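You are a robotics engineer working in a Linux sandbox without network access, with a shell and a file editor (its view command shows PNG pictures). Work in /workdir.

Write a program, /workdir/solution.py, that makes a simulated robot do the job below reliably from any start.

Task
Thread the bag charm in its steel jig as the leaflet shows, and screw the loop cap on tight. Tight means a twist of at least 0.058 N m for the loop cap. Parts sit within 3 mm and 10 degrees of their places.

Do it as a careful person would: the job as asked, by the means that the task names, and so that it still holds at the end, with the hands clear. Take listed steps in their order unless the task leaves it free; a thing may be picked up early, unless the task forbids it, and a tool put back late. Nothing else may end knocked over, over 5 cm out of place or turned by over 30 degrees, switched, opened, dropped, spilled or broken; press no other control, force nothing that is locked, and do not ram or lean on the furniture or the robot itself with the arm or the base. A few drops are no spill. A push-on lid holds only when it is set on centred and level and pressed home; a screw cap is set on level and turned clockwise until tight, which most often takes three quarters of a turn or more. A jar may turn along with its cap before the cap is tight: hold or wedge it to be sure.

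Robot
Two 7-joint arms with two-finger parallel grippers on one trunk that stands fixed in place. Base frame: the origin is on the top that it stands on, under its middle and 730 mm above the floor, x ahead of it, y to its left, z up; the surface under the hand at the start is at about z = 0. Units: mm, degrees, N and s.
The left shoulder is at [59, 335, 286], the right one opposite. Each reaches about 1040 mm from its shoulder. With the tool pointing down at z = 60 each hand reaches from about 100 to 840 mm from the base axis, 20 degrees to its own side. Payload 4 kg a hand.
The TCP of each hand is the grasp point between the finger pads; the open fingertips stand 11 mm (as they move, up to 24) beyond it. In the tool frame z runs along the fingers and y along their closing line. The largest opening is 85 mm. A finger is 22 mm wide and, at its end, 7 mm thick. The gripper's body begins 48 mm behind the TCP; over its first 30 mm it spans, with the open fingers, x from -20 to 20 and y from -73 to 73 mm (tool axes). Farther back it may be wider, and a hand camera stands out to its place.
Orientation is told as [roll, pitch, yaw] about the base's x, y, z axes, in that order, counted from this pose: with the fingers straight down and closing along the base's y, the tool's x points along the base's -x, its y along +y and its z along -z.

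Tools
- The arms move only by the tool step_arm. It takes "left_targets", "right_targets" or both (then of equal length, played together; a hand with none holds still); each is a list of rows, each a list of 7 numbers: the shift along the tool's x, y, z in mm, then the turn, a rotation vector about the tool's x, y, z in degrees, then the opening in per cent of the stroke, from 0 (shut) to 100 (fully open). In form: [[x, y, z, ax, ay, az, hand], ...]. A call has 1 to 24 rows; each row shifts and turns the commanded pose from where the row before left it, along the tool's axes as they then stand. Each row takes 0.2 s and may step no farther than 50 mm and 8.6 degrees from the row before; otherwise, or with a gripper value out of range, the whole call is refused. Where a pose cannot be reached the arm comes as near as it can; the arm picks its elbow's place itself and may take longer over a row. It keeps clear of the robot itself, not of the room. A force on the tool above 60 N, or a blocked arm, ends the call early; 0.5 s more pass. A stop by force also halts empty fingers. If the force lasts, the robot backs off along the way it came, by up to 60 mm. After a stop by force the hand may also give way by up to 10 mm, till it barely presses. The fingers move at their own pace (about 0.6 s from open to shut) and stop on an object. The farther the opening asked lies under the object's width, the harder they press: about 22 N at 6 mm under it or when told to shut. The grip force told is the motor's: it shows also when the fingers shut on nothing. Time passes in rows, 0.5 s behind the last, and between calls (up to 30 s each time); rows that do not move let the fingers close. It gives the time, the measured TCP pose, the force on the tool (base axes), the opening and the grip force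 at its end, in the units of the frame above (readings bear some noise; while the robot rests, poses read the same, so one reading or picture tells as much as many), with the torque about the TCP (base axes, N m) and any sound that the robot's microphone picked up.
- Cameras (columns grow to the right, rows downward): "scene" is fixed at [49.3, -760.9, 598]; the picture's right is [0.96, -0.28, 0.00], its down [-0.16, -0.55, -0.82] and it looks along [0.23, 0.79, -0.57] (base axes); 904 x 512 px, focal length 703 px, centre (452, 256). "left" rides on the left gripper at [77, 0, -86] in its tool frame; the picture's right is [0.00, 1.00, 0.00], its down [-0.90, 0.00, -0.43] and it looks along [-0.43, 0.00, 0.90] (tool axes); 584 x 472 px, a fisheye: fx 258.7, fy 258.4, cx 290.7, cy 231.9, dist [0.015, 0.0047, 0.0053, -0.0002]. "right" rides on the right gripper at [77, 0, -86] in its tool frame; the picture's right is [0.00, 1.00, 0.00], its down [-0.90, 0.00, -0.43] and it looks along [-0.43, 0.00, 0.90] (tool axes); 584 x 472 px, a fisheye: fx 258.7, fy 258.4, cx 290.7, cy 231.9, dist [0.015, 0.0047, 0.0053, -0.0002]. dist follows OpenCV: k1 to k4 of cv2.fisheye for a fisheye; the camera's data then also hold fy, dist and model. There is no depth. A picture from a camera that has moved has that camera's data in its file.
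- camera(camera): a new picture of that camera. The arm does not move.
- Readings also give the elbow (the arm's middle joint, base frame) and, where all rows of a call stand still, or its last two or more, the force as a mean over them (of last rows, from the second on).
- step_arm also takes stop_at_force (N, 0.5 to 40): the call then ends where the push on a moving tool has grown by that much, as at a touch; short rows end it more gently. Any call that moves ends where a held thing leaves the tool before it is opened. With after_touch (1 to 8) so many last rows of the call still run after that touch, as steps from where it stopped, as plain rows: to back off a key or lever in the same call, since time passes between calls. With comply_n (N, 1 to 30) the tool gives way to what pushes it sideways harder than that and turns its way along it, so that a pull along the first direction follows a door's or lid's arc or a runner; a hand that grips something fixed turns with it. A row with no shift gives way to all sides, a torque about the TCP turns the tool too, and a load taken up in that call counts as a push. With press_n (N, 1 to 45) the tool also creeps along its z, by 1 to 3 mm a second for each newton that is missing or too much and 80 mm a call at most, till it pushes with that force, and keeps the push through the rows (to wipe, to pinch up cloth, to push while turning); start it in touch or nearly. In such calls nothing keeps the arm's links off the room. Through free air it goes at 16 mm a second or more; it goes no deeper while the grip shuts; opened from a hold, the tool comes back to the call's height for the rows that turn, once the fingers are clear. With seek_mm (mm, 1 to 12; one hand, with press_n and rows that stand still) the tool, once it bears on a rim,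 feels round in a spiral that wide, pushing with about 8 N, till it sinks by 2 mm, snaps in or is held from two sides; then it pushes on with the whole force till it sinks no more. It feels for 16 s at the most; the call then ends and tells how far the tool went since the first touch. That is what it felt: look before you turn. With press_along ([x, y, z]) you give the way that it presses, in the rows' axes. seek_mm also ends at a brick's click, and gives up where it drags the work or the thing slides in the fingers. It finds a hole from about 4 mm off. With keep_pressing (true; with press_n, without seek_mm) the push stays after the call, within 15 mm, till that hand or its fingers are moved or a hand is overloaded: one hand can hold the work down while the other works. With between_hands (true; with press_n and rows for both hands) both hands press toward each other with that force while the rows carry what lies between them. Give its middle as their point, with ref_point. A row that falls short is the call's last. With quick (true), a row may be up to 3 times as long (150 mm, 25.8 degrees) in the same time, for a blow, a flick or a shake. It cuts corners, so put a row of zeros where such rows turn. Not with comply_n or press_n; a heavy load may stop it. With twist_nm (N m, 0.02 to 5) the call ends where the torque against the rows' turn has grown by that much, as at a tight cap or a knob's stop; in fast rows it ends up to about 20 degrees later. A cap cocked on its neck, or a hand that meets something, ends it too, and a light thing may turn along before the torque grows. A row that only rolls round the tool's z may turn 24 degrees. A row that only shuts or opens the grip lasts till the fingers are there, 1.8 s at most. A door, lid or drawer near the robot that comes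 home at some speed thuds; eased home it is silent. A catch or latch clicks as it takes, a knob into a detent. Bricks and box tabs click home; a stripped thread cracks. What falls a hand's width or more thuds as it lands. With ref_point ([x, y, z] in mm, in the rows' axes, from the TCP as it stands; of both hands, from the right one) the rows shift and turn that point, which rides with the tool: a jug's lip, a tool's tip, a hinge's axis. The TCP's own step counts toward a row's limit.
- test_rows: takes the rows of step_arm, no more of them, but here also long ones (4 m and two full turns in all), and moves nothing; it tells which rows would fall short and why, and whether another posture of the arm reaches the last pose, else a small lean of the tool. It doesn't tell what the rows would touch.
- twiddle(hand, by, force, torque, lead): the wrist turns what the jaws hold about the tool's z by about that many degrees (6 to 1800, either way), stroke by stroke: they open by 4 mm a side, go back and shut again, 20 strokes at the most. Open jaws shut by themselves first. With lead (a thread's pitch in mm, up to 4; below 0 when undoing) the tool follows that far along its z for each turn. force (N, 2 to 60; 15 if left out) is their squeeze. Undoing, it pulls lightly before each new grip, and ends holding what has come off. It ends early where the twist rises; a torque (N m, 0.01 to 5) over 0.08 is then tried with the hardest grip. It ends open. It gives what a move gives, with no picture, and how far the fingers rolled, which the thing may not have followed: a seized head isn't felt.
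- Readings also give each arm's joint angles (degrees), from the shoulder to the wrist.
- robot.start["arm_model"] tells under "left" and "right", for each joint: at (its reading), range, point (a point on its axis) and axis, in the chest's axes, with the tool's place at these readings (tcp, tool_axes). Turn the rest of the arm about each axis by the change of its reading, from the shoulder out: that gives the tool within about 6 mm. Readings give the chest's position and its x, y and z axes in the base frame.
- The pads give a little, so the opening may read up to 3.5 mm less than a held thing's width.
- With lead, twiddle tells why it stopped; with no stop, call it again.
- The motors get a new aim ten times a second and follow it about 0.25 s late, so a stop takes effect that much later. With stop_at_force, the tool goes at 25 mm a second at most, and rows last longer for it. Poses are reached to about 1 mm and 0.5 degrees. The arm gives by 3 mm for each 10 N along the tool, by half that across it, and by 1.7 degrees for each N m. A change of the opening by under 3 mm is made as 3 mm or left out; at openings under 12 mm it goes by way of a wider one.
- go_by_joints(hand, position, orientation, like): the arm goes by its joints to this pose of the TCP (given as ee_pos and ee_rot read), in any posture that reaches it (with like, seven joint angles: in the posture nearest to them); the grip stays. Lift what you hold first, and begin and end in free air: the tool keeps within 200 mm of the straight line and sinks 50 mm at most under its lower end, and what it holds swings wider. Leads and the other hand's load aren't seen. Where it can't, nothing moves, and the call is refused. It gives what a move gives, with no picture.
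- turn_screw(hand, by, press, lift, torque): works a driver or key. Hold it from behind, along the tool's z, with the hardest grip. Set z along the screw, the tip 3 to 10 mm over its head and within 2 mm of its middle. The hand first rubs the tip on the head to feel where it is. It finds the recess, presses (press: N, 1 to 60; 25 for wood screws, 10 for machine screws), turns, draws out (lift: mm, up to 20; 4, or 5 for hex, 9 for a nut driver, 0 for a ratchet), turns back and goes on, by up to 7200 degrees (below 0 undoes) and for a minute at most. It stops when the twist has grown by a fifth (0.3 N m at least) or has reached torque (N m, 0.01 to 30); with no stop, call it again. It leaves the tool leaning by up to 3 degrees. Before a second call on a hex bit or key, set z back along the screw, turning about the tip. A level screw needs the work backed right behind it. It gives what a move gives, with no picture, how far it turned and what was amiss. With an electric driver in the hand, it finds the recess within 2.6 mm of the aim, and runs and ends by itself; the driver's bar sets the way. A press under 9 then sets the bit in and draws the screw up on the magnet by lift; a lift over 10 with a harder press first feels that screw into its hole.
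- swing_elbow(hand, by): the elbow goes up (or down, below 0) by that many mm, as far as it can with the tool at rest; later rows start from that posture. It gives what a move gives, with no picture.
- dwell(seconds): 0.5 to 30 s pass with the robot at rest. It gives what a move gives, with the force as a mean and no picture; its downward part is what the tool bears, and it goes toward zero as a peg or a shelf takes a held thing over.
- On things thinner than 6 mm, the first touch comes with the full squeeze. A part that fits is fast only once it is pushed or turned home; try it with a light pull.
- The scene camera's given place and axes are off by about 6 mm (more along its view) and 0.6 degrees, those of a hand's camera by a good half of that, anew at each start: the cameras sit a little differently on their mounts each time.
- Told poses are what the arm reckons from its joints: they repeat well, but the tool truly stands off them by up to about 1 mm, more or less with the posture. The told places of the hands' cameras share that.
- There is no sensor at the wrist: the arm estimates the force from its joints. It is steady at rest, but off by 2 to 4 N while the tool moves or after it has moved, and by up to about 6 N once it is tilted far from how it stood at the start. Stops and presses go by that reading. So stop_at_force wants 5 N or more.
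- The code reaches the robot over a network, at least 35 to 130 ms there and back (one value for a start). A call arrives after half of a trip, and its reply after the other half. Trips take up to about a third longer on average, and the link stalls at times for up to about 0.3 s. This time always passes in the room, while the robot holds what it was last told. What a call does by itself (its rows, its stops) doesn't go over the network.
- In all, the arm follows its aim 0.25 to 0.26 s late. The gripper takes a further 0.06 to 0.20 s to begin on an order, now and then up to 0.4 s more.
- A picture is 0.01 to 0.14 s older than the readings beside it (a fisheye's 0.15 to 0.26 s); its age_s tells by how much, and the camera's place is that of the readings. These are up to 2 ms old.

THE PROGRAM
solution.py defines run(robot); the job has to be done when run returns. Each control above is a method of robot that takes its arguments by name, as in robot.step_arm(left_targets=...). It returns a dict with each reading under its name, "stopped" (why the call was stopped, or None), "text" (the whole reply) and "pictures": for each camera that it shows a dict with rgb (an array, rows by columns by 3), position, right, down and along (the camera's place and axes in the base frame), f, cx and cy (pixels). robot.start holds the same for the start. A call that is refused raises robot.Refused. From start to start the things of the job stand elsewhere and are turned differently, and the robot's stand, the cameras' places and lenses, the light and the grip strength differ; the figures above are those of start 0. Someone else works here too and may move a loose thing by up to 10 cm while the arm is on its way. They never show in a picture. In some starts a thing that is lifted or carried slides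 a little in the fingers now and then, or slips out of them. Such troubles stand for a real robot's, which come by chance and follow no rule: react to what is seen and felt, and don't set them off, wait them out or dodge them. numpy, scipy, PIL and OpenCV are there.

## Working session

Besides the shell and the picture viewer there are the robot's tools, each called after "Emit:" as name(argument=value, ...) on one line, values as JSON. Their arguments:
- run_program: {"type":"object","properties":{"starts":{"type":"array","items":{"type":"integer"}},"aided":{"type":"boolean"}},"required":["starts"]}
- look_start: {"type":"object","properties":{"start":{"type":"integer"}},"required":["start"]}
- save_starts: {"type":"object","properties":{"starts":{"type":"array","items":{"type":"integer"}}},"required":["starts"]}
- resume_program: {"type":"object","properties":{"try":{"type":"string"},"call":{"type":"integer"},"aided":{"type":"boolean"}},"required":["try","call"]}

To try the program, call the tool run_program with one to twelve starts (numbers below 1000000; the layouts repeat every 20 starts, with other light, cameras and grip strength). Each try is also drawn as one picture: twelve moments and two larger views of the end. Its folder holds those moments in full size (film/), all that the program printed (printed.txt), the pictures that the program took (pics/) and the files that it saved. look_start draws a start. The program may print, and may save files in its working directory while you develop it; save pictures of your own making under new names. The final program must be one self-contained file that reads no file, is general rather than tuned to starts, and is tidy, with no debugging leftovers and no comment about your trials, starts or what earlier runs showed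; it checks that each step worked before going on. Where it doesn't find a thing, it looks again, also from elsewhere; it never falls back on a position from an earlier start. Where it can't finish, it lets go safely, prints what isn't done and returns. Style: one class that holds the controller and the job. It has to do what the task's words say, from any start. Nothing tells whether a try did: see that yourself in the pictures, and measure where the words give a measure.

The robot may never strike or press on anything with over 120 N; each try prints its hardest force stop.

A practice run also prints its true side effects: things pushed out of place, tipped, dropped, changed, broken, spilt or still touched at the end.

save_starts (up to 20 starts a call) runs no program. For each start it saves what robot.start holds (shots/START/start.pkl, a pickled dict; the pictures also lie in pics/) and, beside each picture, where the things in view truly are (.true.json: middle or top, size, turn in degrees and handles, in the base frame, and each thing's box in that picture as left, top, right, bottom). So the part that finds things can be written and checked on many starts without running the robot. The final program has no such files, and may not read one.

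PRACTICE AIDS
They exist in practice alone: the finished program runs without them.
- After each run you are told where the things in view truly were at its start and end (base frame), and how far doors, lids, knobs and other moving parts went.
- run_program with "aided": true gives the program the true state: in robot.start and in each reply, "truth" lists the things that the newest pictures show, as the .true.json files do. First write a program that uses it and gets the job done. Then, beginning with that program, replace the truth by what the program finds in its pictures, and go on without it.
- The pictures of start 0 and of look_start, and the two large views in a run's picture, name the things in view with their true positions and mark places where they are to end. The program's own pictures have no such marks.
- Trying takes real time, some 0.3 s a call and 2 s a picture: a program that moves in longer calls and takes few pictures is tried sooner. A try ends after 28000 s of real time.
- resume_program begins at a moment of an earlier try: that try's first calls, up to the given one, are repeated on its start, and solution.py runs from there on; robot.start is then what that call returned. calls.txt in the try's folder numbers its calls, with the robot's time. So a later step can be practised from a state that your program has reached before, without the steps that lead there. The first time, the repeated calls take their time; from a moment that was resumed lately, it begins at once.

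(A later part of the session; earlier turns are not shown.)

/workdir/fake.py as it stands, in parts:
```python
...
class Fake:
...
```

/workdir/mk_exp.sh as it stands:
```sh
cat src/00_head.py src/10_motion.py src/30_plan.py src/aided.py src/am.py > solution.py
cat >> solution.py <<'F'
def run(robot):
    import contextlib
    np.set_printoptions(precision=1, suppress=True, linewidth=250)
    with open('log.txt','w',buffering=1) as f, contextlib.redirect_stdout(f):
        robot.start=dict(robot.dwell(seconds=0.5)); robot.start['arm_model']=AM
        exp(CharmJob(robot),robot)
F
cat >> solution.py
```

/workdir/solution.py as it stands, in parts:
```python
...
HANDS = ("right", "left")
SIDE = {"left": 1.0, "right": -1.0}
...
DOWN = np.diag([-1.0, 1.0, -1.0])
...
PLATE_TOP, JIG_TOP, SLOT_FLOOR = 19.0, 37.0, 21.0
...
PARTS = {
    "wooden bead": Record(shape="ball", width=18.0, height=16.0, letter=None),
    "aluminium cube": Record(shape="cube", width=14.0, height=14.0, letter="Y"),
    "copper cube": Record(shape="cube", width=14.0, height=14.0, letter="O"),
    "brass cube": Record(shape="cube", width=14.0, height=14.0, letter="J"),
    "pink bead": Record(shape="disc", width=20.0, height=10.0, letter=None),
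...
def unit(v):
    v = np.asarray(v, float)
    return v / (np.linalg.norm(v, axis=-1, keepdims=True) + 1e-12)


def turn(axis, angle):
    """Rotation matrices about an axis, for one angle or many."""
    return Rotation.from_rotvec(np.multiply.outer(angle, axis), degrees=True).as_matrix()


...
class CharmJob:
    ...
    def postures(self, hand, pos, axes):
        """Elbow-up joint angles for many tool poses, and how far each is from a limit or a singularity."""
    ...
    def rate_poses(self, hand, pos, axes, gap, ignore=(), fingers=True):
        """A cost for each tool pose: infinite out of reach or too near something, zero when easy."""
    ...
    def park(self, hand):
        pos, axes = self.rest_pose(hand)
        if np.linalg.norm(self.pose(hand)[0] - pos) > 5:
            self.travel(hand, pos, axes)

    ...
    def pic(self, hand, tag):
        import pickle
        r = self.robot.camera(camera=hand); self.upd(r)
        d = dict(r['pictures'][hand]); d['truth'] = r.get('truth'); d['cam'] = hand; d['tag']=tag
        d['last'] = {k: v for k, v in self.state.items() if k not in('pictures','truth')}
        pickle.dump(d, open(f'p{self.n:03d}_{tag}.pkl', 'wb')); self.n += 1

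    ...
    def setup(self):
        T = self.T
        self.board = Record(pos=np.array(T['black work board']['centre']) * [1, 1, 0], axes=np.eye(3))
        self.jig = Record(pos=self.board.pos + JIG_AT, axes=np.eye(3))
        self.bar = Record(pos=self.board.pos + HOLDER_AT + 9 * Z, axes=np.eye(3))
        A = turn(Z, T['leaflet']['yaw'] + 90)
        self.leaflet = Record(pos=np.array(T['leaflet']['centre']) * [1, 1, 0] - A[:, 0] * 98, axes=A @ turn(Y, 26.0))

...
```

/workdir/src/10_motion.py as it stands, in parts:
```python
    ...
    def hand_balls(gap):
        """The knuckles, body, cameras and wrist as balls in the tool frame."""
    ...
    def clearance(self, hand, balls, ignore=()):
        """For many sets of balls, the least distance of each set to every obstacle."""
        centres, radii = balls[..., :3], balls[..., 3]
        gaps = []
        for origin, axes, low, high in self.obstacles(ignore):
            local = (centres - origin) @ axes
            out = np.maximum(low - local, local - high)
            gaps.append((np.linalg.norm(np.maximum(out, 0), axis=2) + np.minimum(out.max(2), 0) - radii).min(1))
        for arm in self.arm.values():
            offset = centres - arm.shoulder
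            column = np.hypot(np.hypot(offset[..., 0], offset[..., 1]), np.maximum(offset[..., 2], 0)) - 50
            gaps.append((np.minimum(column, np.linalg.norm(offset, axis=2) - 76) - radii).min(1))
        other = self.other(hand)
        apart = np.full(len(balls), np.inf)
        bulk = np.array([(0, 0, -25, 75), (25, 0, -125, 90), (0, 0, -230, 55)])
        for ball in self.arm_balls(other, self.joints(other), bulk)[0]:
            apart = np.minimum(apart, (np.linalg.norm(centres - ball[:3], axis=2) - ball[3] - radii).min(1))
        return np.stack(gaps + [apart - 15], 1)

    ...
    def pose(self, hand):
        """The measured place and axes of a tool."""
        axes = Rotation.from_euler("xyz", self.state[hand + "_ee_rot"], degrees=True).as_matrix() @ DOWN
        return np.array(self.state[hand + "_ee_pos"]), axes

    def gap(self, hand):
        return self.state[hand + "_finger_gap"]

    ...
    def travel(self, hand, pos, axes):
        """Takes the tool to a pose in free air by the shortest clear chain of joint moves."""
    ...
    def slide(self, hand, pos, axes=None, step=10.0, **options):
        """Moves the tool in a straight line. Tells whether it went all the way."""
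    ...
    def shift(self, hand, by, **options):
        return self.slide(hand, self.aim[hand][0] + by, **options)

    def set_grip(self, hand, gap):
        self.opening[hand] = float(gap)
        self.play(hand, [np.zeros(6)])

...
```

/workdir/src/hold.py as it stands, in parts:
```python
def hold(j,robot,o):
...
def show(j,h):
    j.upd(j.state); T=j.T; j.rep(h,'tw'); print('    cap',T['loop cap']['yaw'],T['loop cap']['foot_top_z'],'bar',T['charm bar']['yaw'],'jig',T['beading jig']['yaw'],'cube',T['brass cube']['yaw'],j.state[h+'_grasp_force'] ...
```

```bash
cd /workdir && cat cam.py tr.py base.py fake.py t_plan.py sh.py; tail -60 solution.py
```

```text
import numpy as np, cv2, pickle, glob
def axes(d): return np.array([d['right'],d['down'],d['along']])
def project(d,P):
    P=np.asarray(P,float); Q=(P-np.array(d['position']))@axes(d).T
    if d.get('model')=='fisheye':
        r=np.hypot(Q[...,0],Q[...,1])+1e-12; th=np.arctan2(r,Q[...,2]); k=d['dist']
        td=th*(1+k[0]*th**2+k[1]*th**4+k[2]*th**6+k[3]*th**8)
        return np.stack([d['cx']+d['f']*td*Q[...,0]/r,d['cy']+d['fy']*td*Q[...,1]/r],-1)
    return np.stack([d['cx']+d['f']*Q[...,0]/Q[...,2],d['cy']+d['f']*Q[...,1]/Q[...,2]],-1)
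def warp(d,P):
    uv=project(d,P).astype(np.float32)
    return cv2.remap(np.asarray(d['rgb'])[...,::-1].copy(),uv[...,0],uv[...,1],cv2.INTER_CUBIC)
def load(run,pat='*'):
    return [pickle.load(open(f,'rb')) for f in sorted(glob.glob(f'/workdir/runs/{run}*/p{pat}.pkl'))]
def tile(ims,n):
    h=max(i.shape[0] for i in ims); w=max(i.shape[1] for i in ims)
    out=np.zeros((h*((len(ims)+n-1)//n),w*n,3),np.uint8)
    for k,i in enumerate(ims): out[k//n*h:k//n*h+i.shape[0],k%n*w:k%n*w+i.shape[1]]=i
    return out
def zoom(d,q,half=20,n=400,up=(0,0,1),grid=True):
    q=np.array(q,float); v=q-np.array(d['position']); v/=np.linalg.norm(v)
    up=np.array(up,float)
    if abs(v@up)>0.97: up=np.array([1.,0,0])
    r=np.cross(v,up); r/=np.linalg.norm(r); dn=np.cross(v,r)
    a,b=np.meshgrid(np.linspace(-half,half,n),np.linspace(-half,half,n))
    im=warp(d,q+a[...,None]*r+b[...,None]*dn)
    if grid:
        for k in range(-int(half),int(half)+1):
            x=int(round((k+half)/(2*half)*(n-1))); L=10 if k%5==0 else 4
            im[:L,x]=(0,255,0); im[x,:L]=(0,255,0)
    return im
def ray(d,uv):
    x,y=(uv[0]-d['cx'])/d['f'],(uv[1]-d['cy'])/d.get('fy',d['f'])
    if d.get('model')=='fisheye':
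        td=np.hypot(x,y)+1e-12; th=td; k=d['dist']
        for _ in range(8): th=td/(1+k[0]*th**2+k[1]*th**4+k[2]*th**6+k[3]*th**8)
        v=np.array([x/td*np.sin(th),y/td*np.sin(th),np.cos(th)])
    else: v=np.array([x,y,1])
    v=v@axes(d); return np.array(d['position']),v/np.linalg.norm(v)
def onz(d,uv,z):
    o,v=ray(d,uv); return o+v*(z-o[2])/v[2]
def tri(L):
    A=0;b=0
    for d,uv in L:
        o,v=ray(d,uv); M=np.eye(3)-np.outer(v,v); A=A+M; b=b+M@o
    return np.linalg.solve(A,b)
def start(i): return pickle.load(open(f'/workdir/shots/{i}/start.pkl','rb'))
def plane(d,o,u,v,ur,vr,k=2,step=20):
    a,b=np.meshgrid(np.arange(ur[0],ur[1],1/k),np.arange(vr[0],vr[1],1/k))
    im=warp(d,np.array(o)+a[...,None]*np.array(u)+b[...,None]*np.array(v))
    im=(255*(im/255)**0.7).astype(np.uint8); ov=im.copy()
    for x in range(ur[0],ur[1],step):
        cv2.line(ov,(int((x-ur[0])*k),0),(int((x-ur[0])*k),9999),(0,255,0)); cv2.putText(im,str(x),(int((x-ur[0])*k),10),0,0.35,(0,0,255))
    for x in range(vr[0],vr[1],step):
        cv2.line(ov,(0,int((x-vr[0])*k)),(9999,int((x-vr[0])*k)),(0,255,0)); cv2.putText(im,str(x),(0,int((x-vr[0])*k)),0,0.35,(0,0,255))
    return cv2.addWeighted(im,0.8,ov,0.2,0)
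import json,glob,pickle
def truth(s):
    T={}
    for f in glob.glob(f'/workdir/shots/{s}/pics/*.true.json'):
        for t in json.load(open(f))['things']:
            T[t['name']]=t
    return T
if __name__=='__main__':
    names=set()
    for s in range(20): names|=set(truth(s))
    for n in sorted(names):
        print(n)
        out=[]
        for s in range(20):
            t=truth(s).get(n)
            out.append(f"{s}:"+(','.join(str(int(x)) for x in t['centre'])+f"/{int(t.get('yaw',0))}"+(f"/t{t['tilt']}" if t.get('tilt') else '') if t else '-'))
        print('  ',' '.join(out))
import pickle
import numpy as np, cv2
from scipy.spatial.transform import Rotation as Rot
np.set_printoptions(precision=1,suppress=True,linewidth=200)
R0=np.diag([-1.,1,-1])
def rot(rpy): return Rot.from_euler('xyz',rpy,degrees=True).as_matrix()@R0
def rpy(R): return Rot.from_matrix(R@R0).as_euler('xyz',degrees=True)
def ik(h,p,R,sw=0):
    s=1 if h=='left' else -1
    S=np.array([60,330*s,286.]); W=np.array(p)-R[:,2]*309.6
    d=W-S; L=np.linalg.norm(d); u=d/L; a,b=421.,314.5
    ca=(a*a+L*L-b*b)/(2*a*L)
    up=np.array([0,0,1.])-u*u[2]; up/=np.linalg.norm(up)
    up=Rot.from_rotvec(u*sw*s,degrees=True).apply(up)
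    E=S+a*(u*ca+up*np.sqrt(1-ca*ca))
    z=(E-S)/a; y=np.cross(up,u); A=np.stack([np.cross(y,z),y,z],1)
    q123=Rot.from_matrix(A).as_euler('ZYZ',degrees=True)
    if abs(q123[2])>90: q123=np.array([(q123[0]+360)%360-180,-q123[1],(q123[2]+360)%360-180])
    f=(W-E)/b; q4=np.degrees(np.arccos(z@f)); F=np.stack([np.cross(y,f),y,f],1)
    q567=Rot.from_matrix(F.T@R@np.diag([-1,-1,1])).as_euler('ZYZ',degrees=True)
    return np.array([*q123,q4,*q567])*[-s,1,s,1,s,1,s]
class B:
    def __init__(s,robot):
        s.r=robot; s.st=robot.start; s.n=0; s.log=[]
        if 'left_ee_pos' not in s.st: s.st=robot.dwell(seconds=0.5)
        s.open={h:(0 if s.st[h+'_grasp_force']>8 else min(100,s.st[h+'_finger_gap']/0.85)) for h in ('left','right')}
        s.cmd={h:s.pose(h) for h in ('left','right')}
    def pose(s,h): return np.array(s.st[h+'_ee_pos']),rot(s.st[h+'_ee_rot'])
    def rep(s,h,tag):
        p,R=s.pose(h); c,C=s.cmd[h]
        ex={k:v for k,v in s.st.items() if not k.startswith(('left','right','chest')) and k not in('text','pictures','truth','stopped','time_s','stops so far') and not k.startswith('stopped')}
        print(tag,h[0],p,rpy(R),'err',p-c,Rot.from_matrix(R@C.T).as_rotvec(degrees=True),'F',s.st[h+'_ft_force'],s.st[h+'_ft_torque'][2],'g',s.st[h+'_finger_gap'],s.st[h+'_grasp_force'],np.round(s.st[h+'_joint angles']).astype(int),(s.st['stopped'] or '')[:90],s.st['time_s'],ex or '')
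    def step(s,h,rows,**k):
        s.st=s.r.step_arm(**{h+'_targets':[list(map(float,r)) for r in rows]},**k)
        return s.st
    def grip(s,h,o):
        s.open[h]=o; s.step(h,[[0]*6+[o]]); s.rep(h,'grip')
    def joints(s,h,p,R,sw=0):
        q=ik(h,p,R,sw)
        s.st=s.r.go_by_joints(hand=h,position=list(map(float,p)),orientation=list(map(float,rpy(R))),like=list(map(float,q)))
        s.cmd[h]=(np.array(p,float),R); print('like',q); s.rep(h,'joints')
    def move(s,h,p,R=None,op=None,v=40,w=8,**k):
        p0,Ra=s.cmd[h]
        if R is None: R=Ra
        if op is not None: s.open[h]=op
        p=np.array(p,float)
        rv=Rot.from_matrix(Ra.T@R).as_rotvec(degrees=True)
        n=int(max(1,np.ceil(np.linalg.norm(p-p0)/v),np.ceil(np.linalg.norm(rv)/w)))
        rows=[]
        for i in range(n):
            Ri=Ra@Rot.from_rotvec(rv*i/n,degrees=True).as_matrix()
            rows.append([*(Ri.T@(p-p0)/n),*(rv/n),s.open[h]])
        s.cmd[h]=(p,R)
        for i in range(0,n,24):
            s.step(h,rows[i:i+24],**k)
            if s.st['stopped']: break
        s.rep(h,'move')
        if s.st['stopped']: s.cmd[h]=s.pose(h)
    def pic(s,c,tag=''):
        r=s.r.camera(camera=c)
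        d=dict(r['pictures'][c]); d['truth']=r.get('truth'); d['cam']=c; d['last']={k:v for k,v in s.st.items() if k!='pictures'}
        pickle.dump(d,open(f'p{s.n:03d}_{tag}.pkl','wb')); s.n+=1
        s.truth={t['name']:t for t in r.get('truth') or []}
        return d
    def tr(s,n):
        for t in s.st.get('truth',[]):
            if t['name']==n: print('   T',n,t['centre'],t['yaw'],t['tilt'],t['foot_top_z'],{k:v for k,v in t.items() if k not in('name','centre','yaw','tilt','foot_top_z','size')}); return t
import numpy as np, pickle, sys, time, os
from tr import truth
class Fake:
    class Refused(Exception): pass
    def __init__(s,i):
        s.start=pickle.load(open(f'/workdir/shots/{i}/start.pkl','rb')); s.start['truth']=list(truth(i).values()); s.st=dict(s.start); s.calls=0
    def go_by_joints(s,hand,position,orientation,like):
        s.st=dict(s.st); s.st[hand+'_ee_pos']=position; s.st[hand+'_ee_rot']=orientation; s.st['time_s']+=abs(np.array(like)-s.st[hand+'_joint angles']).max()/22+1; s.st[hand+'_joint angles']=like; s.calls+=1; return s.st
    def step_arm(s,**k):
        import solution as S
        s.st=dict(s.st); s.calls+=1
        for h in S.HANDS:
            if h+'_targets' in k:
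                s.job.state=s.st; p,R=s.job.pose(h)
                for r in k[h+'_targets']: p=p+R@r[:3]; R=R@S.turn(np.array(r[3:6]),1.0)
                s.st[h+'_ee_pos']=p.tolist(); s.st[h+'_ee_rot']=S.Rotation.from_matrix(R@S.DOWN).as_euler('xyz',degrees=True).tolist(); s.st[h+'_finger_gap']=r[6]*.85
                s.st[h+'_joint angles']=s.job.postures(h,p,R)[0][0].tolist()
        return s.st
import solution as S, sys, time
from fake import Fake
for i in map(int,sys.argv[1:]):
    r=Fake(i); j=S.CharmJob(r); r.job=j; j.pic=lambda *a:None; j.rep=lambda *a:None
    t=time.time(); print('#### start',i)
    try: j.job(list(S.PARTS))
    except S.Failed as e: print('FAILED top',e)
    print(r.calls,round(r.st['time_s']),round(time.time()-t))
import sys,re
for l in sys.stdin:
    l=re.sub(r'\[ +','[',l); l=re.sub(' +',' ',l); l=re.sub(r'\[(-?\d+ ){6}-?\d+\] ','',l); l=l.replace('stopped in ','').replace("the force on the tool changed by as much as was asked; the commanded pose now","FORCE"); l=re.sub(r'F \[.*?\] \S+ ','',l)
    print(l.rstrip()[:200])
            self.slide(h, over, step=4); self.pic(h, 'over_' + key); self.rep(h, 'over', name)
            o=self.other(h)
            try:
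                _, p, B = self.viewpoint(tip + 10 * Z, unit((-0.3, 0.9*SIDE[o], 0.3)), 230, [o])
                self.travel(o, p, B); self.pic(o, 'side_'+key); self.park(o)
            except Failed as e: print('FAILED', e)
            self.load[h] = np.zeros((0, 4))
            if name == 'loop cap':
                self.shift(h, -30 * Z, step=2, stop_at_force=6); self.rep(h, 'on', name); self.pic(h,'on_'+key)
                self.set_grip(h, 30); self.rep(h, 'open', name)
                self.shift(h, -50 * A[:, 2]); self.rep(h, 'off', name); self.pic(h, 'done_' + key)
                self.threaded.append(name)
                continue
            ok = self.shift(h, -(14 + part.height + 6) * Z, step=2, stop_at_force=6); self.rep(h, 'on', name); self.pic(h,'on_'+key)
            if ok:
                low = max(self.seat_on_bar(name)[2] + 1, tip[2] - (g.seat[2] - PALM - 3))
                self.slide(h, np.array([*tip[:2], low]) - A @ g.seat, step=4, stop_at_force=8); self.rep(h, 'low', name)
            self.set_grip(h, part.width + 14); self.rep(h, 'open', name)
            self.slide(h, over + 12 * Z); self.pic(h, 'done_' + key); self.rep(h, 'off', name); self.threaded.append(name)
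          except Failed as e:
            print('FAILED', name, e); self.rep(h,'fail',name); self.load[h] = np.zeros((0, 4))


def run(robot):
    import contextlib
    with open('log.txt','w',buffering=1) as f, contextlib.redirect_stdout(f):
        CharmJob(robot).job(list(PARTS))
AM={'left': {'at': [-12.54, 28.86, -43.8, 85.81, 20.48, 73.5, 146.45], 'range': [[-175.0, 175.0], [-126.0, 126.0], [-175.0, 175.0], [2.0, 145.0], [-175.0, 175.0], [-117.0, 117.0], [-175.0, 175.0]], 'point': [[60.0, 330.0, -128.3], [58.8, 335.2, 0.0], [156.6, 363.5, 184.3], [252.9, 380.2, 370.7], [416.8, 264.6, 313.7], [501.4, 208.4, 283.7], [501.5, 208.4, 116.2]], 'axis': [[0.0, 0.0, -1.0], [-0.2172, 0.9761, 0.0], [0.4711, 0.1048, 0.8758], [0.435, 0.8361, -0.3341], [0.7997, -0.5293, -0.2835], [0.5523, 0.8336, 0.0016], [0.0013, 0.001, -1.0]], 'slides': [False, False, False, False, False, False, False], 'tcp': [501.7, 208.5, -25.8], 'tool_axes': [[-1.0, -0.0004, -0.0013], [-0.0004, 1.0, 0.001], [0.0013, 0.001, -1.0]]}, 'right': {'at': [-28.6, 34.26, -62.5, 83.14, 30.41, 80.76, 145.49], 'range': [[-175.0, 175.0], [-126.0, 126.0], [-175.0, 175.0], [2.0, 145.0], [-175.0, 175.0], [-117.0, 117.0], [-175.0, 175.0]], 'point': [[60.0, -330.0, -128.3], [57.4, -334.7, 0.0], [158.3, -397.0, 173.9], [259.6, -448.9, 351.0], [426.4, -327.4, 321.0], [512.5, -268.0, 304.1], [512.6, -267.8, 136.6]], 'axis': [[0.0, 0.0, 1.0], [0.4787, 0.878, 0.0], [-0.4942, 0.2695, -0.8265], [-0.4227, 0.7563, 0.4993], [-0.8133, -0.5597, 0.1593], [-0.567, 0.8237, -0.0005], [-0.0014, -0.0004, 1.0]], 'slides': [False, False, False, False, False, False, False], 'tcp': [512.8, -267.7, -5.4], 'tool_axes': [[-1.0, -0.0004, -0.0014], [-0.0004, 1.0, 0.0004], [0.0014, 0.0004, -1.0]]}}
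def run(robot):
    import contextlib
    np.set_printoptions(precision=1, suppress=True, linewidth=250)
    with open('log.txt','w',buffering=1) as f, contextlib.redirect_stdout(f):
        robot.start=dict(robot.dwell(seconds=0.5)); robot.start['arm_model']=AM
        exp(CharmJob(robot),robot)
def hold(j,robot,o):
    j.pic('scene','s'); j.setup(); j.bar=Record(pos=j.jig.pos+SLOT_FLOOR*Z,axes=np.eye(3)); j.threaded=list(PARTS)
    best=[]
    spot=j.jig.pos+(12,30*SIDE[o],PLATE_TOP)
    for az in range(20,120,10):
        for tilt in (40,50,60):
            for roll in (0,90,180,270):
                A=turn(Z,az*SIDE[o])@turn(Y,float(tilt))@turn(Z,float(roll))@DOWN
                p=spot+10*Z-24*A[:,2]
                best.append((j.rate_poses(o,[p+10*Z],[A],0,fingers=False)[0],az,tilt,roll,p,A))
    c,az,tilt,roll,p,A=min(best,key=lambda b:b[0]); print('hold',c,az,tilt,roll)
    j.set_grip(o,3); j.travel(o,p+10*Z,A)
    j.shift(o,-20*Z,step=2,stop_at_force=8); j.rep(o,'touch')
    j.play(o,[np.zeros(6)]*5,press_n=15,press_along=(-Z@A).tolist(),keep_pressing=True); j.rep(o,'press')
def show(j,h):
    j.upd(j.state); T=j.T; j.rep(h,'tw'); print('    cap',T['loop cap']['yaw'],T['loop cap']['foot_top_z'],'bar',T['charm bar']['yaw'],'jig',T['beading jig']['yaw'],'cube',T['brass cube']['yaw'],j.state[h+'_grasp_force'])
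def exp(j,robot):
    h='left'; n='loop cap'
    j.set_grip(h,30)
    j.shift(h,40*Z)
    A=turn(Z,200.)@DOWN
    j.travel(h,np.array([236,-8.5,215.]),A); j.pic(h,'cap')
    j.slide(h,np.array([236,-8.5,168.]))
    hold(j,robot,'right'); j.pic('right','hold')
    for tq,f in ((0.07,15),(0.07,15),(0.1,15),(0.1,15),(0.15,30),(0.2,30),(0.3,60),(0.5,60)):
        j.state=robot.twiddle(hand=h,by=150,force=f,lead=0.7,torque=tq); print(tq,f); j.pic('right','hold'); show(j,h)
```

View /workdir/start0/pics/000_scene.png

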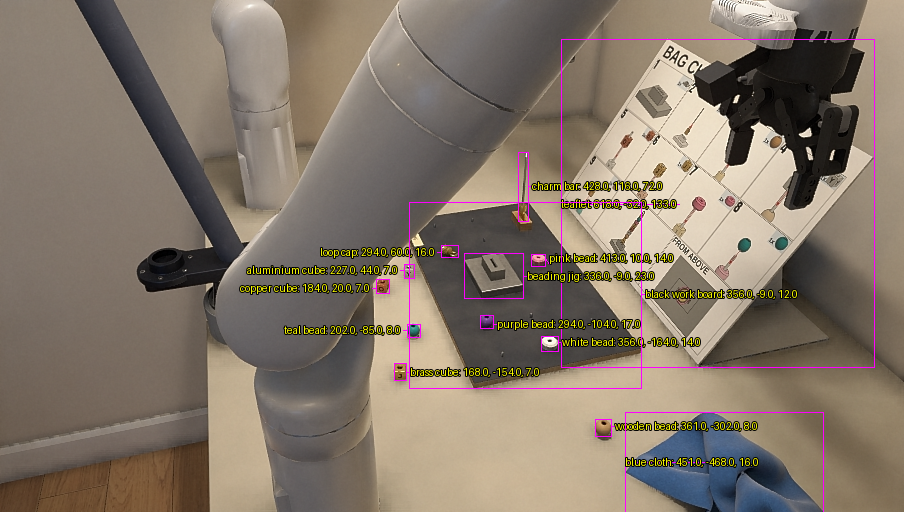

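```bash
cd /workdir && ls runs/008_start1 runs/010_start1 | head -60; tail -40 runs/008_start1/calls.txt | cut -c1-200; cat runs/008_start1/log.txt | python3 sh.py | tail -50
```

```text
runs/008_start1:
calls.txt
film
film.png
log.txt
p000_cap.pkl
p001_cap.pkl
p002_cap.pkl
p003_cap.pkl
p004_cap.pkl
p005_cap.pkl
p006_cap.pkl
p007_cap.pkl
p008_cap.pkl
p009_cap.pkl
p010_cap.pkl
p011_cap.pkl
p012_cap.pkl
pics
printed.txt
solution.py

runs/010_start1:
calls.txt
film
film.png
log.txt
p000_cap.pkl
p001_s.pkl
pics
printed.txt
solution.py
257 584.4 s go_by_joints
258 584.5 s camera
259 585.8 s step_arm
260 585.9 s camera
261 591.7 s go_by_joints
262 591.8 s camera
263 597.7 s go_by_joints
264 600.8 s step_arm
265 600.9 s camera
266 602.0 s step_arm
267 603.6 s step_arm
268 604.7 s dwell
269 606.0 s step_arm
270 609.9 s go_by_joints
271 610.0 s camera
272 611.6 s step_arm
273 619.8 s twiddle
274 619.9 s camera
275 635.8 s twiddle
276 635.9 s camera
277 652.1 s twiddle
278 652.3 s camera
279 668.1 s twiddle
280 668.2 s camera
281 683.9 s twiddle
282 684.0 s camera
283 700.0 s twiddle
284 700.2 s camera
285 716.2 s twiddle
286 716.3 s camera
287 732.4 s twiddle
288 732.5 s camera
289 748.6 s twiddle
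290 748.7 s camera
291 764.9 s twiddle
292 765.0 s camera
293 781.0 s twiddle
294 781.1 s camera
295 796.8 s twiddle
296 797.0 s camera
hover l [238.1 -9.7 215.1] err [0.1 -0.7 0.1] g 30.4 609.9 | [236.0, -9.0, 156.0] -35.0 0 inhand [-1.8 1.6 59.1]
at l [238.5 -9.4 171.2] err [0.5 -0.4 0.2] g 30.4 611.6 | [236.0, -9.0, 156.0] -35.0 0 inhand [-1.6 2. 15.2]
tw l [238.4 -7.8 170.5] err [0.4 1.2 -0.5] g 22.4 619.8 {'fingers rolled': 120.0, 'strokes': 2} | [240.0, -9.0, 155.0] -154.0 2 inhand [-1.6 -1.2 15.5]
{'name': 'loop cap', 'centre': [240.0, -9.0, 155.0], 'size': [16.0, 14.0, 26.0], 'yaw': -154.0, 'tilt': 2, 'foot_top_z': [142.0, 169.0]} -91.0 -90.0 [-5.0, -1.0, -1.0, -91.0, -150.0, -156.0, -154.0]
tw l [238.1 -6.6 170.2] err [0.1 2.4 -0.8] g 22.0 635.8 {'fingers rolled': 120.0, 'strokes': 3} | [237.0, -9.0, 155.0] 86.0 0 inhand [1.1 -2.4 15.2]
{'name': 'loop cap', 'centre': [237.0, -9.0, 155.0], 'size': [16.0, 14.0, 26.0], 'yaw': 86.0, 'tilt': 0, 'foot_top_z': [142.0, 168.0]} -91.0 -90.0 [-6.0, -2.0, -2.0, -92.0, -151.0, -156.0, 86.0]
tw l [237.5 -7.8 170.5] err [-0.5 1.2 -0.5] g 22.4 652.1 {'fingers rolled': 120.0, 'strokes': 3} | [238.0, -9.0, 155.0] -34.0 1 inhand [-0.4 -1.2 15.5]
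{'name': 'loop cap', 'centre': [238.0, -9.0, 155.0], 'size': [16.0, 14.0, 26.0], 'yaw': -34.0, 'tilt': 1, 'foot_top_z': [142.0, 168.0]} -91.0 -90.0 [-5.0, -2.0, -2.0, -91.0, -151.0, -156.0, -34.0]
tw l [237.5 -7.8 169.8] err [-0.5 1.2 -1.2] g 22.0 668.1 {'fingers rolled': 120.0, 'strokes': 3} | [238.0, -9.0, 155.0] -154.0 1 inhand [-0.4 -1.2 14.8]
{'name': 'loop cap', 'centre': [238.0, -9.0, 155.0], 'size': [16.0, 14.0, 26.0], 'yaw': -154.0, 'tilt': 1, 'foot_top_z': [142.0, 168.0]} -91.0 -90.0 [-5.0, -2.0, -2.0, -92.0, -151.0, -156.0, -154.0]
tw l [237.1 -7.5 169.5] err [-0.9 1.5 -1.5] g 22.0 683.9 {'fingers rolled': 120.0, 'strokes': 3} | [236.0, -9.0, 155.0] 86.0 0 inhand [1.2 -1.6 14.5]
{'name': 'loop cap', 'centre': [236.0, -9.0, 155.0], 'size': [16.0, 14.0, 26.0], 'yaw': 86.0, 'tilt': 0, 'foot_top_z': [141.0, 168.0]} -92.0 -90.0 [-6.0, -2.0, -2.0, -92.0, -152.0, -157.0, 86.0]
tw l [236.7 -8. 169. ] err [-1.3 1. -2. ] g 22.4 700.0 {'fingers rolled': 120.0, 'strokes': 3} | [236.0, -8.0, 154.0] -34.0 0 inhand [0.9 0. 15. ]
{'name': 'loop cap', 'centre': [236.0, -8.0, 154.0], 'size': [16.0, 14.0, 26.0], 'yaw': -34.0, 'tilt': 0, 'foot_top_z': [141.0, 168.0]} -92.0 -90.0 [-6.0, -2.0, -2.0, -92.0, -152.0, -157.0, -34.0]
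tw l [236.4 -8. 168.5] err [-1.6 1. -2.5] g 22.4 716.2 {'fingers rolled': 120.0, 'strokes': 3} | [236.0, -8.0, 154.0] -154.0 0 inhand [0.6 0.2 14.5]
{'name': 'loop cap', 'centre': [236.0, -8.0, 154.0], 'size': [16.0, 14.0, 26.0], 'yaw': -154.0, 'tilt': 0, 'foot_top_z': [141.0, 167.0]} -92.0 -90.0 [-6.0, -2.0, -2.0, -92.0, -152.0, -157.0, -154.0]
tw l [236.3 -8.1 168.6] err [-1.7 0.9 -2.4] g 22.0 732.4 {'fingers rolled': 120.0, 'strokes': 3} | [236.0, -8.0, 154.0] 86.0 0 inhand [0.5 0.3 14.6]
{'name': 'loop cap', 'centre': [236.0, -8.0, 154.0], 'size': [16.0, 14.0, 26.0], 'yaw': 86.0, 'tilt': 0, 'foot_top_z': [141.0, 167.0]} -92.0 -90.0 [-6.0, -2.0, -2.0, -92.0, -152.0, -156.0, 86.0]
tw l [235.6 -7.1 168. ] err [-2.4 1.9 -3. ] g 22.4 748.6 {'fingers rolled': 120.0, 'strokes': 3} | [236.0, -8.0, 154.0] -33.0 0 inhand [-0.2 -0.7 14. ]
{'name': 'loop cap', 'centre': [236.0, -8.0, 154.0], 'size': [16.0, 14.0, 26.0], 'yaw': -33.0, 'tilt': 0, 'foot_top_z': [140.0, 167.0]} -92.0 -90.0 [-6.0, -2.0, -2.0, -92.0, -151.0, -156.0, -33.0]
tw l [235.8 -7.1 168.5] err [-2.2 1.9 -2.5] g 22.4 764.9 {'fingers rolled': 120.0, 'strokes': 3} | [236.0, -9.0, 153.0] -153.0 0 inhand [0.1 -1.6 15.5]
{'name': 'loop cap', 'centre': [236.0, -9.0, 153.0], 'size': [16.0, 14.0, 26.0], 'yaw': -153.0, 'tilt': 0, 'foot_top_z': [140.0, 167.0]} -92.0 -90.0 [-6.0, -2.0, -2.0, -92.0, -151.0, -156.0, -153.0]
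tw l [235.8 -6.5 168.5] err [-2.2 2.5 -2.5] g 22.0 781.0 {'fingers rolled': 120.0, 'strokes': 3} | [236.0, -9.0, 153.0] 87.0 0 inhand [0.1 -2.1 15.6]
{'name': 'loop cap', 'centre': [236.0, -9.0, 153.0], 'size': [16.0, 14.0, 26.0], 'yaw': 87.0, 'tilt': 0, 'foot_top_z': [140.0, 166.0]} -92.0 -90.0 [-6.0, -2.0, -2.0, -92.0, -151.0, -156.0, 87.0]
tw l [236.1 -5.8 168.1] err [-1.9 3.2 -2.9] g 22.4 796.8 {'fingers rolled': 120.0, 'strokes': 3} | [236.0, -8.0, 153.0] -32.0 0 inhand [0.5 -1.9 15.1]
{'name': 'loop cap', 'centre': [236.0, -8.0, 153.0], 'size': [16.0, 14.0, 26.0], 'yaw': -32.0, 'tilt': 0, 'foot_top_z': [140.0, 166.0]} -92.0 -90.0 [-6.0, -2.0, -2.0, -92.0, -151.0, -156.0, -32.0]
```

```bash
cd /workdir && cat runs/009_start1/log.txt | python3 sh.py | tail -50; sed -n '/^def exp/,$p' runs/009_start1/solution.py; cat runs/009_start1/printed.txt | tail -20 | cut -c1-600
```

```text
zero [0.23, 0.07, 0.04] 40.0 14.3
8 [236.0, -8.4, 167.6] -128.1 0.02 -0.01 [-0.5, 0.1, 1.5] 14.3 -40.0 [140.0, 166.0] -92.0 -90.0 -92.0 [60. -3. -115.] None None
16 [236.0, -8.3, 167.6] -135.9 0.01 -0.06 [-0.7, 0.2, -0.6] 14.3 -48.0 [140.0, 166.0] -92.0 -90.0 -92.0 [59. -5. -108.] None None
24 [236.0, -8.3, 167.6] -143.7 0.1 0.08 [-0.4, -0.4, 0.5] 14.3 -55.0 [140.0, 166.0] -92.0 -90.0 -92.0 [57. -6. -101.] None None
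32 [235.8, -8.2, 168.5] -151.9 0.0 -0.06 [0.5, -1.1, 1.3] 14.3 -63.0 [140.0, 167.0] -95.0 -93.0 -95.0 [56. -8. -94.] None None
40 [236.1, -8.7, 168.4] -159.6 0.0 -0.03 [-0.6, 0.3, -1.2] 14.3 -71.0 [141.0, 167.0] -96.0 -94.0 -96.0 [55. -10. -87.] None None
48 [236.3, -8.6, 168.3] -167.6 0.0 -0.07 [-0.9, -2.1, -1.1] 14.3 -78.0 [141.0, 167.0] -96.0 -94.0 -97.0 [53. -12. -80.] None None
56 [236.4, -8.5, 168.2] -175.5 -0.06 -0.02 [-0.3, 0.5, -0.7] 14.3 -84.0 [140.0, 167.0] -96.0 -94.0 -97.0 [52. -14. -73.] None None
64 [236.4, -8.5, 168.1] 176.2 0.06 -0.02 [-0.9, 1.4, -1.0] 14.3 -89.0 [140.0, 167.0] -96.0 -94.0 -97.0 [50. -16. -66.] None None
72 [235.7, -8.6, 167.9] 168.5 0.13 0.04 [-0.3, 2.3, -0.9] 14.3 -91.0 [140.0, 167.0] -97.0 -95.0 -97.0 [49. -17. -59.] None None
80 [236.0, -8.4, 167.9] 160.2 0.13 0.03 [-0.9, 0.6, -0.3] 14.3 -94.0 [140.0, 166.0] -97.0 -95.0 -97.0 [48. -19. -52.] None None
88 [236.4, -8.5, 167.7] 152.3 0.29 0.17 [-1.3, 0.6, 2.1] 14.3 -95.0 [140.0, 166.0] -97.0 -95.0 -98.0 [46. -21. -44.] None None
96 [236.3, -8.5, 167.6] 144.3 0.09 0.03 [0.8, -0.4, 0.7] 14.3 -96.0 [140.0, 166.0] -97.0 -95.0 -98.0 [45. -23. -38.] None None
104 [236.3, -8.4, 167.7] 136.4 -0.08 -0.12 [0.6, -0.7, 0.1] 14.3 -98.0 [140.0, 166.0] -99.0 -97.0 -99.0 [43. -25. -31.] None None
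112 [236.0, -8.2, 167.6] 128.2 0.16 0.09 [-0.5, -0.3, 0.3] 14.3 -98.0 [140.0, 166.0] -99.0 -97.0 -100.0 [42. -27. -24.] None None
120 [236.0, -8.1, 167.8] 120.3 0.0 -0.07 [-0.6, 0.5, 1.0] 14.3 -102.0 [140.0, 166.0] -101.0 -99.0 -102.0 [40. -29. -17.] None None
128 [235.8, -8.1, 167.7] 112.4 0.08 -0.01 [0.8, 0.2, -0.6] 14.3 -103.0 [140.0, 166.0] -102.0 -100.0 -103.0 [39. -31. -10.] None None
136 [235.5, -8.3, 167.8] 104.5 0.05 -0.04 [0.8, 0.3, -0.9] 14.3 -107.0 [140.0, 166.0] -105.0 -103.0 -105.0 [38. -33. -3.] None None
144 [235.7, -8.3, 167.7] 96.2 -0.15 -0.24 [0.3, -0.1, -2.5] 14.3 -109.0 [140.0, 166.0] -106.0 -104.0 -107.0 [36. -35. 4.] None None
152 [235.8, -8.2, 167.9] 88.4 0.18 0.05 [-0.9, -0.4, -1.8] 14.3 -113.0 [140.0, 166.0] -109.0 -107.0 -110.0 [35. -37. 10.] None None
160 [236.1, -7.9, 167.9] 80.1 0.19 0.16 [0.0, -1.3, -3.3] 14.0 -113.0 [140.0, 166.0] -109.0 -107.0 -110.0 [33. -39. 18.] None None
168 [236.2, -7.9, 167.8] 72.4 0.04 -0.03 [0.4, 0.9, -0.3] 14.3 -114.0 [140.0, 166.0] -109.0 -107.0 -110.0 [32. -41. 24.] None None
176 [235.8, -8.2, 168.0] 64.2 -0.02 -0.1 [0.5, 0.6, -0.6] 14.3 -116.0 [140.0, 166.0] -111.0 -109.0 -112.0 [31. -43. 31.] None None
184 [235.9, -8.1, 167.9] 56.5 0.03 -0.03 [0.4, -0.4, -1.0] 14.3 -118.0 [140.0, 166.0] -113.0 -110.0 -113.0 [30. -45. 37.] None None
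192 [236.0, -8.1, 168.1] 48.2 0.06 -0.01 [-0.2, -2.9, -1.0] 14.3 -122.0 [140.0, 166.0] -116.0 -113.0 -116.0 [28. -48. 44.] None None
200 [236.0, -8.4, 168.1] 40.3 0.05 -0.04 [-0.3, -1.7, -0.9] 14.0 -126.0 [140.0, 166.0] -119.0 -117.0 -120.0 [27. -50. 50.] None None
208 [236.2, -8.3, 168.0] 32.4 0.07 -0.01 [-2.2, -1.2, 0.3] 14.3 -128.0 [140.0, 166.0] -120.0 -118.0 -121.0 [26. -52. 57.] None None
216 [236.4, -8.2, 167.8] 24.0 0.03 -0.04 [-1.5, 0.2, 0.3] 14.3 -129.0 [140.0, 166.0] -120.0 -118.0 -121.0 [24. -54. 64.] None None
224 [236.4, -8.2, 168.1] 16.4 0.01 -0.01 [0.2, -0.4, 0.7] 14.3 -132.0 [140.0, 166.0] -124.0 -121.0 -124.0 [23. -56. 70.] None None
232 [236.3, -8.1, 168.0] 8.5 0.05 0.07 [0.6, -1.5, 0.5] 14.3 -133.0 [140.0, 166.0] -124.0 -122.0 -124.0 [22. -58. 76.] None None
240 [236.1, -8.3, 167.9] 0.2 0.06 -0.03 [-0.3, -0.2, 0.2] 14.3 -134.0 [140.0, 166.0] -124.0 -122.0 -125.0 [21. -60. 83.] None None
def exp(j,robot):
    h='left'; n='loop cap'
    j.set_grip(h,30)
    j.shift(h,40*Z)
    A=turn(Z,240.)@DOWN
    j.travel(h,np.array([236,-8.5,215.]),A); j.pic(h,'cap')
    j.slide(h,np.array([236,-8.5,168.]))
    j.set_grip(h,0)
    j.state=robot.dwell(seconds=1); print('zero',j.state[h+'_ft_torque'],j.state[h+'_grasp_force'],j.gap(h))
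    for k in range(30):
        j.slide(h,j.aim[h][0],j.aim[h][1]@turn(Z,8.)); s=j.state; j.upd(s)
        r=robot.dwell(seconds=1)
        print(k*8+8,s[h+'_ee_pos'],s[h+'_ee_rot'][2],s[h+'_ft_torque'][2],r[h+'_ft_torque'][2],r[h+'_ft_force'],j.gap(h),j.T[n]['yaw'],j.T[n]['foot_top_z'],j.T['charm bar']['yaw'],j.T['beading jig']['yaw'],j.T['brass cube']['yaw'],np.round(j.joints(h))[[0,2,6]],s.get('heard'),s['stopped'])
```

```bash
cd /workdir && cat > t_hold.py <<'E'
import solution as S, sys, time, numpy as np
from solution import *
from fake import Fake
np.set_printoptions(precision=1,suppress=True,linewidth=200)
for i in map(int,sys.argv[1:]):
    r=Fake(i); j=S.CharmJob(r); r.job=j; j.pic=lambda *a:None; j.rep=lambda *a:None
    for h in HANDS: j.park(h)
    j.setup(); j.bar=Record(pos=j.jig.pos+SLOT_FLOOR*Z,axes=np.eye(3)); j.threaded=list(PARTS)
    print('start',i,j.jig.pos)
    for o in HANDS:
        res=[]
        for az in range(0,360,15):
            for tilt in (30,40,50,60,70,80):
                for roll in (0,90,180,270):
                    A=turn(Z,az*SIDE[o])@turn(Y,float(tilt))@turn(Z,float(roll))@DOWN
                    d=-unit(A[:,2]*[1,1,0]); 
                    spot=j.jig.pos+np.clip(d*60,(-24,-33,0),(24,33,0))+Z*PLATE_TOP
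                    p=spot+20*Z-24*A[:,2]
                    q,e=j.postures(o,p,A)
                    res.append((j.rate_poses(o,[p],[A],0,fingers=False)[0],az,tilt,roll,e[0]))
        res=np.array(res); ok=res[np.isfinite(res[:,0])]
        print(' ',o,len(ok),(res[:,4]>3).sum(),[tuple(int(v) for v in x[1:4]) for x in ok[np.argsort(ok[:,0],kind='stable')] if x[0]<1.5][:40])
E
python3 t_hold.py 1 0 2 3
```

```text
start 1 [236.  -9.   0.]
  right 136 357 [(45, 40, 180), (210, 40, 180), (270, 40, 180), (285, 40, 180), (300, 40, 180), (315, 40, 180), (240, 30, 180), (300, 30, 180), (45, 30, 180), (315, 30, 180), (225, 30, 180), (285, 30, 180), (255, 30, 180), (210, 30, 180), (330, 30, 180), (30, 30, 180), (270, 30, 180), (300, 40, 90), (300, 40, 270), (45, 40, 270), (45, 40, 90), (315, 40, 90), (315, 40, 270), (270, 50, 90), (270, 50, 270), (60, 40, 180), (60, 30, 180), (60, 50, 90), (60, 50, 270), (60, 40, 90), (60, 40, 270), (285, 40, 90), (285, 40, 270), (330, 40, 90), (330, 40, 270), (30, 40, 90), (30, 40, 270), (270, 40, 90), (270, 40, 270), (60, 50, 180)]
  left 128 348 [(45, 40, 180), (210, 40, 180), (270, 40, 180), (285, 40, 180), (300, 40, 180), (315, 40, 180), (300, 30, 180), (315, 30, 180), (45, 30, 180), (225, 30, 180), (240, 30, 180), (60, 40, 180), (285, 30, 180), (255, 30, 180), (60, 30, 180), (330, 30, 180), (210, 30, 180), (30, 30, 180), (270, 30, 180), (300, 40, 90), (300, 40, 270), (315, 40, 270), (315, 40, 90), (45, 40, 270), (45, 40, 90), (60, 40, 90), (60, 40, 270), (285, 40, 90), (285, 40, 270), (210, 40, 270), (330, 40, 90), (330, 40, 270), (30, 40, 90), (30, 40, 270), (270, 50, 270), (270, 50, 90), (270, 40, 90), (270, 40, 270), (270, 50, 180), (345, 30, 180)]
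start 0 [336.  -9.   0.]
  right 192 340 [(30, 40, 180), (45, 40, 180), (60, 40, 180), (75, 40, 180), (195, 40, 180), (210, 40, 180), (225, 40, 180), (240, 40, 180), (255, 40, 180), (270, 40, 180), (285, 40, 180), (210, 50, 180), (60, 30, 180), (300, 30, 180), (240, 30, 180), (225, 30, 180), (315, 30, 180), (45, 30, 180), (210, 50, 270), (210, 50, 90), (195, 50, 180), (330, 40, 180), (255, 30, 180), (285, 30, 180), (75, 30, 180), (210, 30, 180), (330, 30, 180), (30, 30, 180), (270, 30, 180), (240, 40, 270), (240, 40, 90), (60, 40, 270), (60, 40, 90), (45, 40, 270), (225, 40, 270), (45, 40, 90), (225, 40, 90), (345, 40, 180), (45, 50, 90), (45, 50, 270)]
  left 191 349 [(30, 40, 180), (45, 40, 180), (60, 40, 180), (75, 40, 180), (195, 40, 180), (210, 40, 180), (225, 40, 180), (240, 40, 180), (255, 40, 180), (270, 40, 180), (210, 50, 180), (195, 50, 180), (60, 30, 180), (300, 30, 180), (240, 30, 180), (225, 30, 180), (315, 30, 180), (45, 30, 180), (210, 50, 90), (210, 50, 270), (180, 40, 180), (285, 30, 180), (75, 30, 180), (255, 30, 180), (210, 30, 180), (30, 30, 180), (330, 30, 180), (270, 30, 180), (60, 40, 90), (60, 40, 270), (240, 40, 90), (240, 40, 270), (225, 40, 90), (225, 40, 270), (45, 40, 90), (45, 40, 270), (285, 40, 180), (15, 40, 180), (255, 50, 90), (255, 50, 270)]
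start 2 [286.  91.   0.]
  right 153 350 [(30, 40, 180), (45, 40, 180), (60, 40, 180), (75, 40, 180), (195, 40, 180), (60, 30, 180), (300, 30, 180), (45, 30, 180), (315, 30, 180), (195, 50, 180), (255, 30, 180), (285, 30, 180), (75, 30, 180), (30, 30, 180), (330, 30, 180), (15, 40, 180), (270, 30, 180), (60, 40, 90), (60, 40, 270), (45, 40, 90), (45, 40, 270), (45, 50, 90), (45, 50, 270), (45, 40, 0), (345, 40, 180), (60, 50, 270), (60, 50, 90), (195, 50, 270), (195, 50, 90), (180, 40, 180), (75, 50, 90), (75, 50, 270), (195, 50, 0), (75, 40, 270), (75, 40, 90), (90, 30, 180), (30, 40, 270), (30, 40, 90), (30, 40, 0), (0, 40, 180)]
  left 174 354 [(30, 40, 180), (45, 40, 180), (60, 40, 180), (225, 40, 180), (240, 40, 180), (255, 40, 180), (270, 40, 180), (285, 40, 180), (300, 40, 180), (315, 40, 180), (330, 40, 180), (60, 30, 180), (300, 30, 180), (240, 30, 180), (45, 30, 180), (315, 30, 180), (225, 30, 180), (225, 50, 270), (255, 30, 180), (285, 30, 180), (210, 30, 180), (30, 30, 180), (330, 30, 180), (345, 40, 180), (270, 30, 180), (60, 40, 90), (60, 40, 270), (240, 40, 90), (240, 40, 270), (300, 40, 90), (300, 40, 270), (270, 50, 90), (270, 50, 270), (315, 40, 270), (315, 40, 90), (45, 40, 90), (45, 40, 270), (225, 40, 90), (225, 40, 270), (225, 50, 180)]
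start 3 [336.  -9.   0.]
  right 188 340 [(45, 40, 180), (60, 40, 180), (75, 40, 180), (195, 40, 180), (210, 40, 180), (225, 40, 180), (240, 40, 180), (255, 40, 180), (270, 40, 180), (285, 40, 180), (210, 50, 180), (240, 30, 180), (60, 30, 180), (300, 30, 180), (225, 30, 180), (315, 30, 180), (45, 30, 180), (210, 50, 270), (210, 50, 90), (195, 50, 180), (330, 40, 180), (285, 30, 180), (75, 30, 180), (255, 30, 180), (30, 30, 180), (210, 30, 180), (330, 30, 180), (270, 30, 180), (240, 40, 90), (240, 40, 270), (60, 40, 270), (60, 40, 90), (225, 40, 90), (45, 40, 270), (225, 40, 270), (45, 40, 90), (180, 40, 180), (255, 50, 90), (255, 50, 270), (60, 50, 90)]
  left 191 349 [(30, 40, 180), (45, 40, 180), (60, 40, 180), (75, 40, 180), (195, 40, 180), (210, 40, 180), (225, 40, 180), (240, 40, 180), (255, 40, 180), (270, 40, 180), (195, 50, 180), (210, 50, 180), (60, 30, 180), (300, 30, 180), (240, 30, 180), (315, 30, 180), (225, 30, 180), (45, 30, 180), (210, 50, 90), (210, 50, 270), (180, 40, 180), (285, 30, 180), (75, 30, 180), (255, 30, 180), (210, 30, 180), (30, 30, 180), (330, 30, 180), (270, 30, 180), (60, 40, 270), (60, 40, 90), (240, 40, 90), (240, 40, 270), (45, 40, 270), (45, 40, 90), (225, 40, 90), (225, 40, 270), (285, 40, 180), (255, 50, 90), (255, 50, 270), (195, 50, 90)]
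```

```bash
cd /workdir && python3 - <<'E'
s=open('src/10_motion.py').read()
s=s.replace("""        bulk = np.array([(0, 0, -25, 75), (25, 0, -125, 90), (0, 0, -230, 55)])
""","""        bulk = np.array([(0, 0, -25, 75), (25, 0, -125, 90), (0, 0, -230, 55)])
        if self.pose(other)[0][2] < 400:
            bulk = np.concatenate([self.hand_balls(self.gap(other)), [(0, 0, 6, 20 + self.gap(other) / 2)]])
""")
open('src/10_motion.py','w').write(s)
s=open('src/hold.py').read()
s=s.replace("for az in range(20,120,10)","for az in range(40,120,10)").replace("for roll in (0,90,180,270)","for roll in (90,270)")
s=s.replace("j.state[h+'_grasp_force'])","j.state[h+'_grasp_force']); print('   ',[l for l in j.state['text'].splitlines() if not l.startswith(('left','right','chest','time'))])")
open('src/hold.py','w').write(s)
E
sh mk_exp.sh < src/hold.py; cat >> solution.py <<'E'
def exp(j,robot):
    h='left'; n='loop cap'
    j.set_grip(h,30)
    j.shift(h,40*Z)
    A=turn(Z,200.)@DOWN
    j.travel(h,np.array([236,-8.5,215.]),A); j.pic(h,'cap')
    hold(j,robot,'right'); j.pic('right','hold')
    j.slide(h,np.array([236,-8.5,168.]))
    for tq,f in ((0.07,15),(0.07,15),(0.1,15),(0.1,15),(0.15,30),(0.2,30),(0.3,60),(0.5,60)):
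        j.state=robot.twiddle(hand=h,by=150,force=f,lead=0.7,torque=tq); print(tq,f); j.pic('right','hold'); show(j,h)
E
```

```text
(no output)
```

Emit:
resume_program(try="008_start1", call=295, aided=true)

```text
start 1: the program ran to its end; ended at 924 s after 29 calls; force stops 0; side effects: charm jig is still touched; picture: runs/011_start1/film.png
truly, at the start (base frame, mm): charm bar middle [328.0, 116.0, 72.0], turned -90.0 degrees; wooden bead middle [92.0, 93.0, 8.0], turned -48.0 degrees; aluminium cube middle [186.0, 226.0, 7.0], turned 134.0 degrees; copper cube middle [266.0, 168.0, 16.0], turned -124.0 degrees; brass cube middle [92.0, -27.0, 7.0], turned 78.0 degrees; pink bead middle [56.0, -226.0, 5.0], turned 33.0 degrees; teal bead middle [45.0, 117.0, 8.0], turned -112.0 degrees; loop cap middle [292.0, 69.0, 16.0], turned -68.0 degrees; leaflet middle [499.0, -6.0, 133.0], turned -90.0 degrees; beading jig middle [236.0, -9.0, 23.0], turned -90.0 degrees; black work board middle [256.0, -9.0, 12.0], turned -90.0 degrees; purple bead middle [194.0, -104.0, 17.0], turned -90.0 degrees; white bead middle [256.0, -164.0, 14.0], turned -90.0 degrees
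truly, at the end (base frame, mm): charm bar middle [235.0, -6.0, 84.0], turned -93.0 degrees; wooden bead middle [235.0, -7.0, 65.0], turned -7.0 degrees; aluminium cube middle [235.0, -6.0, 80.0], turned -3.0 degrees; copper cube middle [235.0, -6.0, 94.0], turned -3.0 degrees; brass cube middle [235.0, -6.0, 108.0], turned -93.0 degrees; pink bead middle [235.0, -6.0, 120.0], turned -153.0 degrees; teal bead middle [235.0, -6.0, 132.0], turned -158.0 degrees; loop cap middle [235.0, -6.0, 153.0], turned -101.0 degrees; beading jig middle [235.0, -6.0, 23.0], turned -91.0 degrees; black work board middle [256.0, -8.0, 12.0], turned -90.0 degrees; purple bead middle [194.0, -103.0, 17.0], turned -90.0 degrees; white bead middle [256.0, -163.0, 14.0], turned -90.0 degrees; leaflet middle [499.0, -6.0, 133.0], turned -90.0 degrees; blue cloth middle [351.0, -469.0, 16.0], its own corners [[398.0, -569.0, 5.0], [346.0, -472.0, 1.0], [260.0, -358.0, 1.0], [418.0, -488.0, 1.0]], 26% lying open
```

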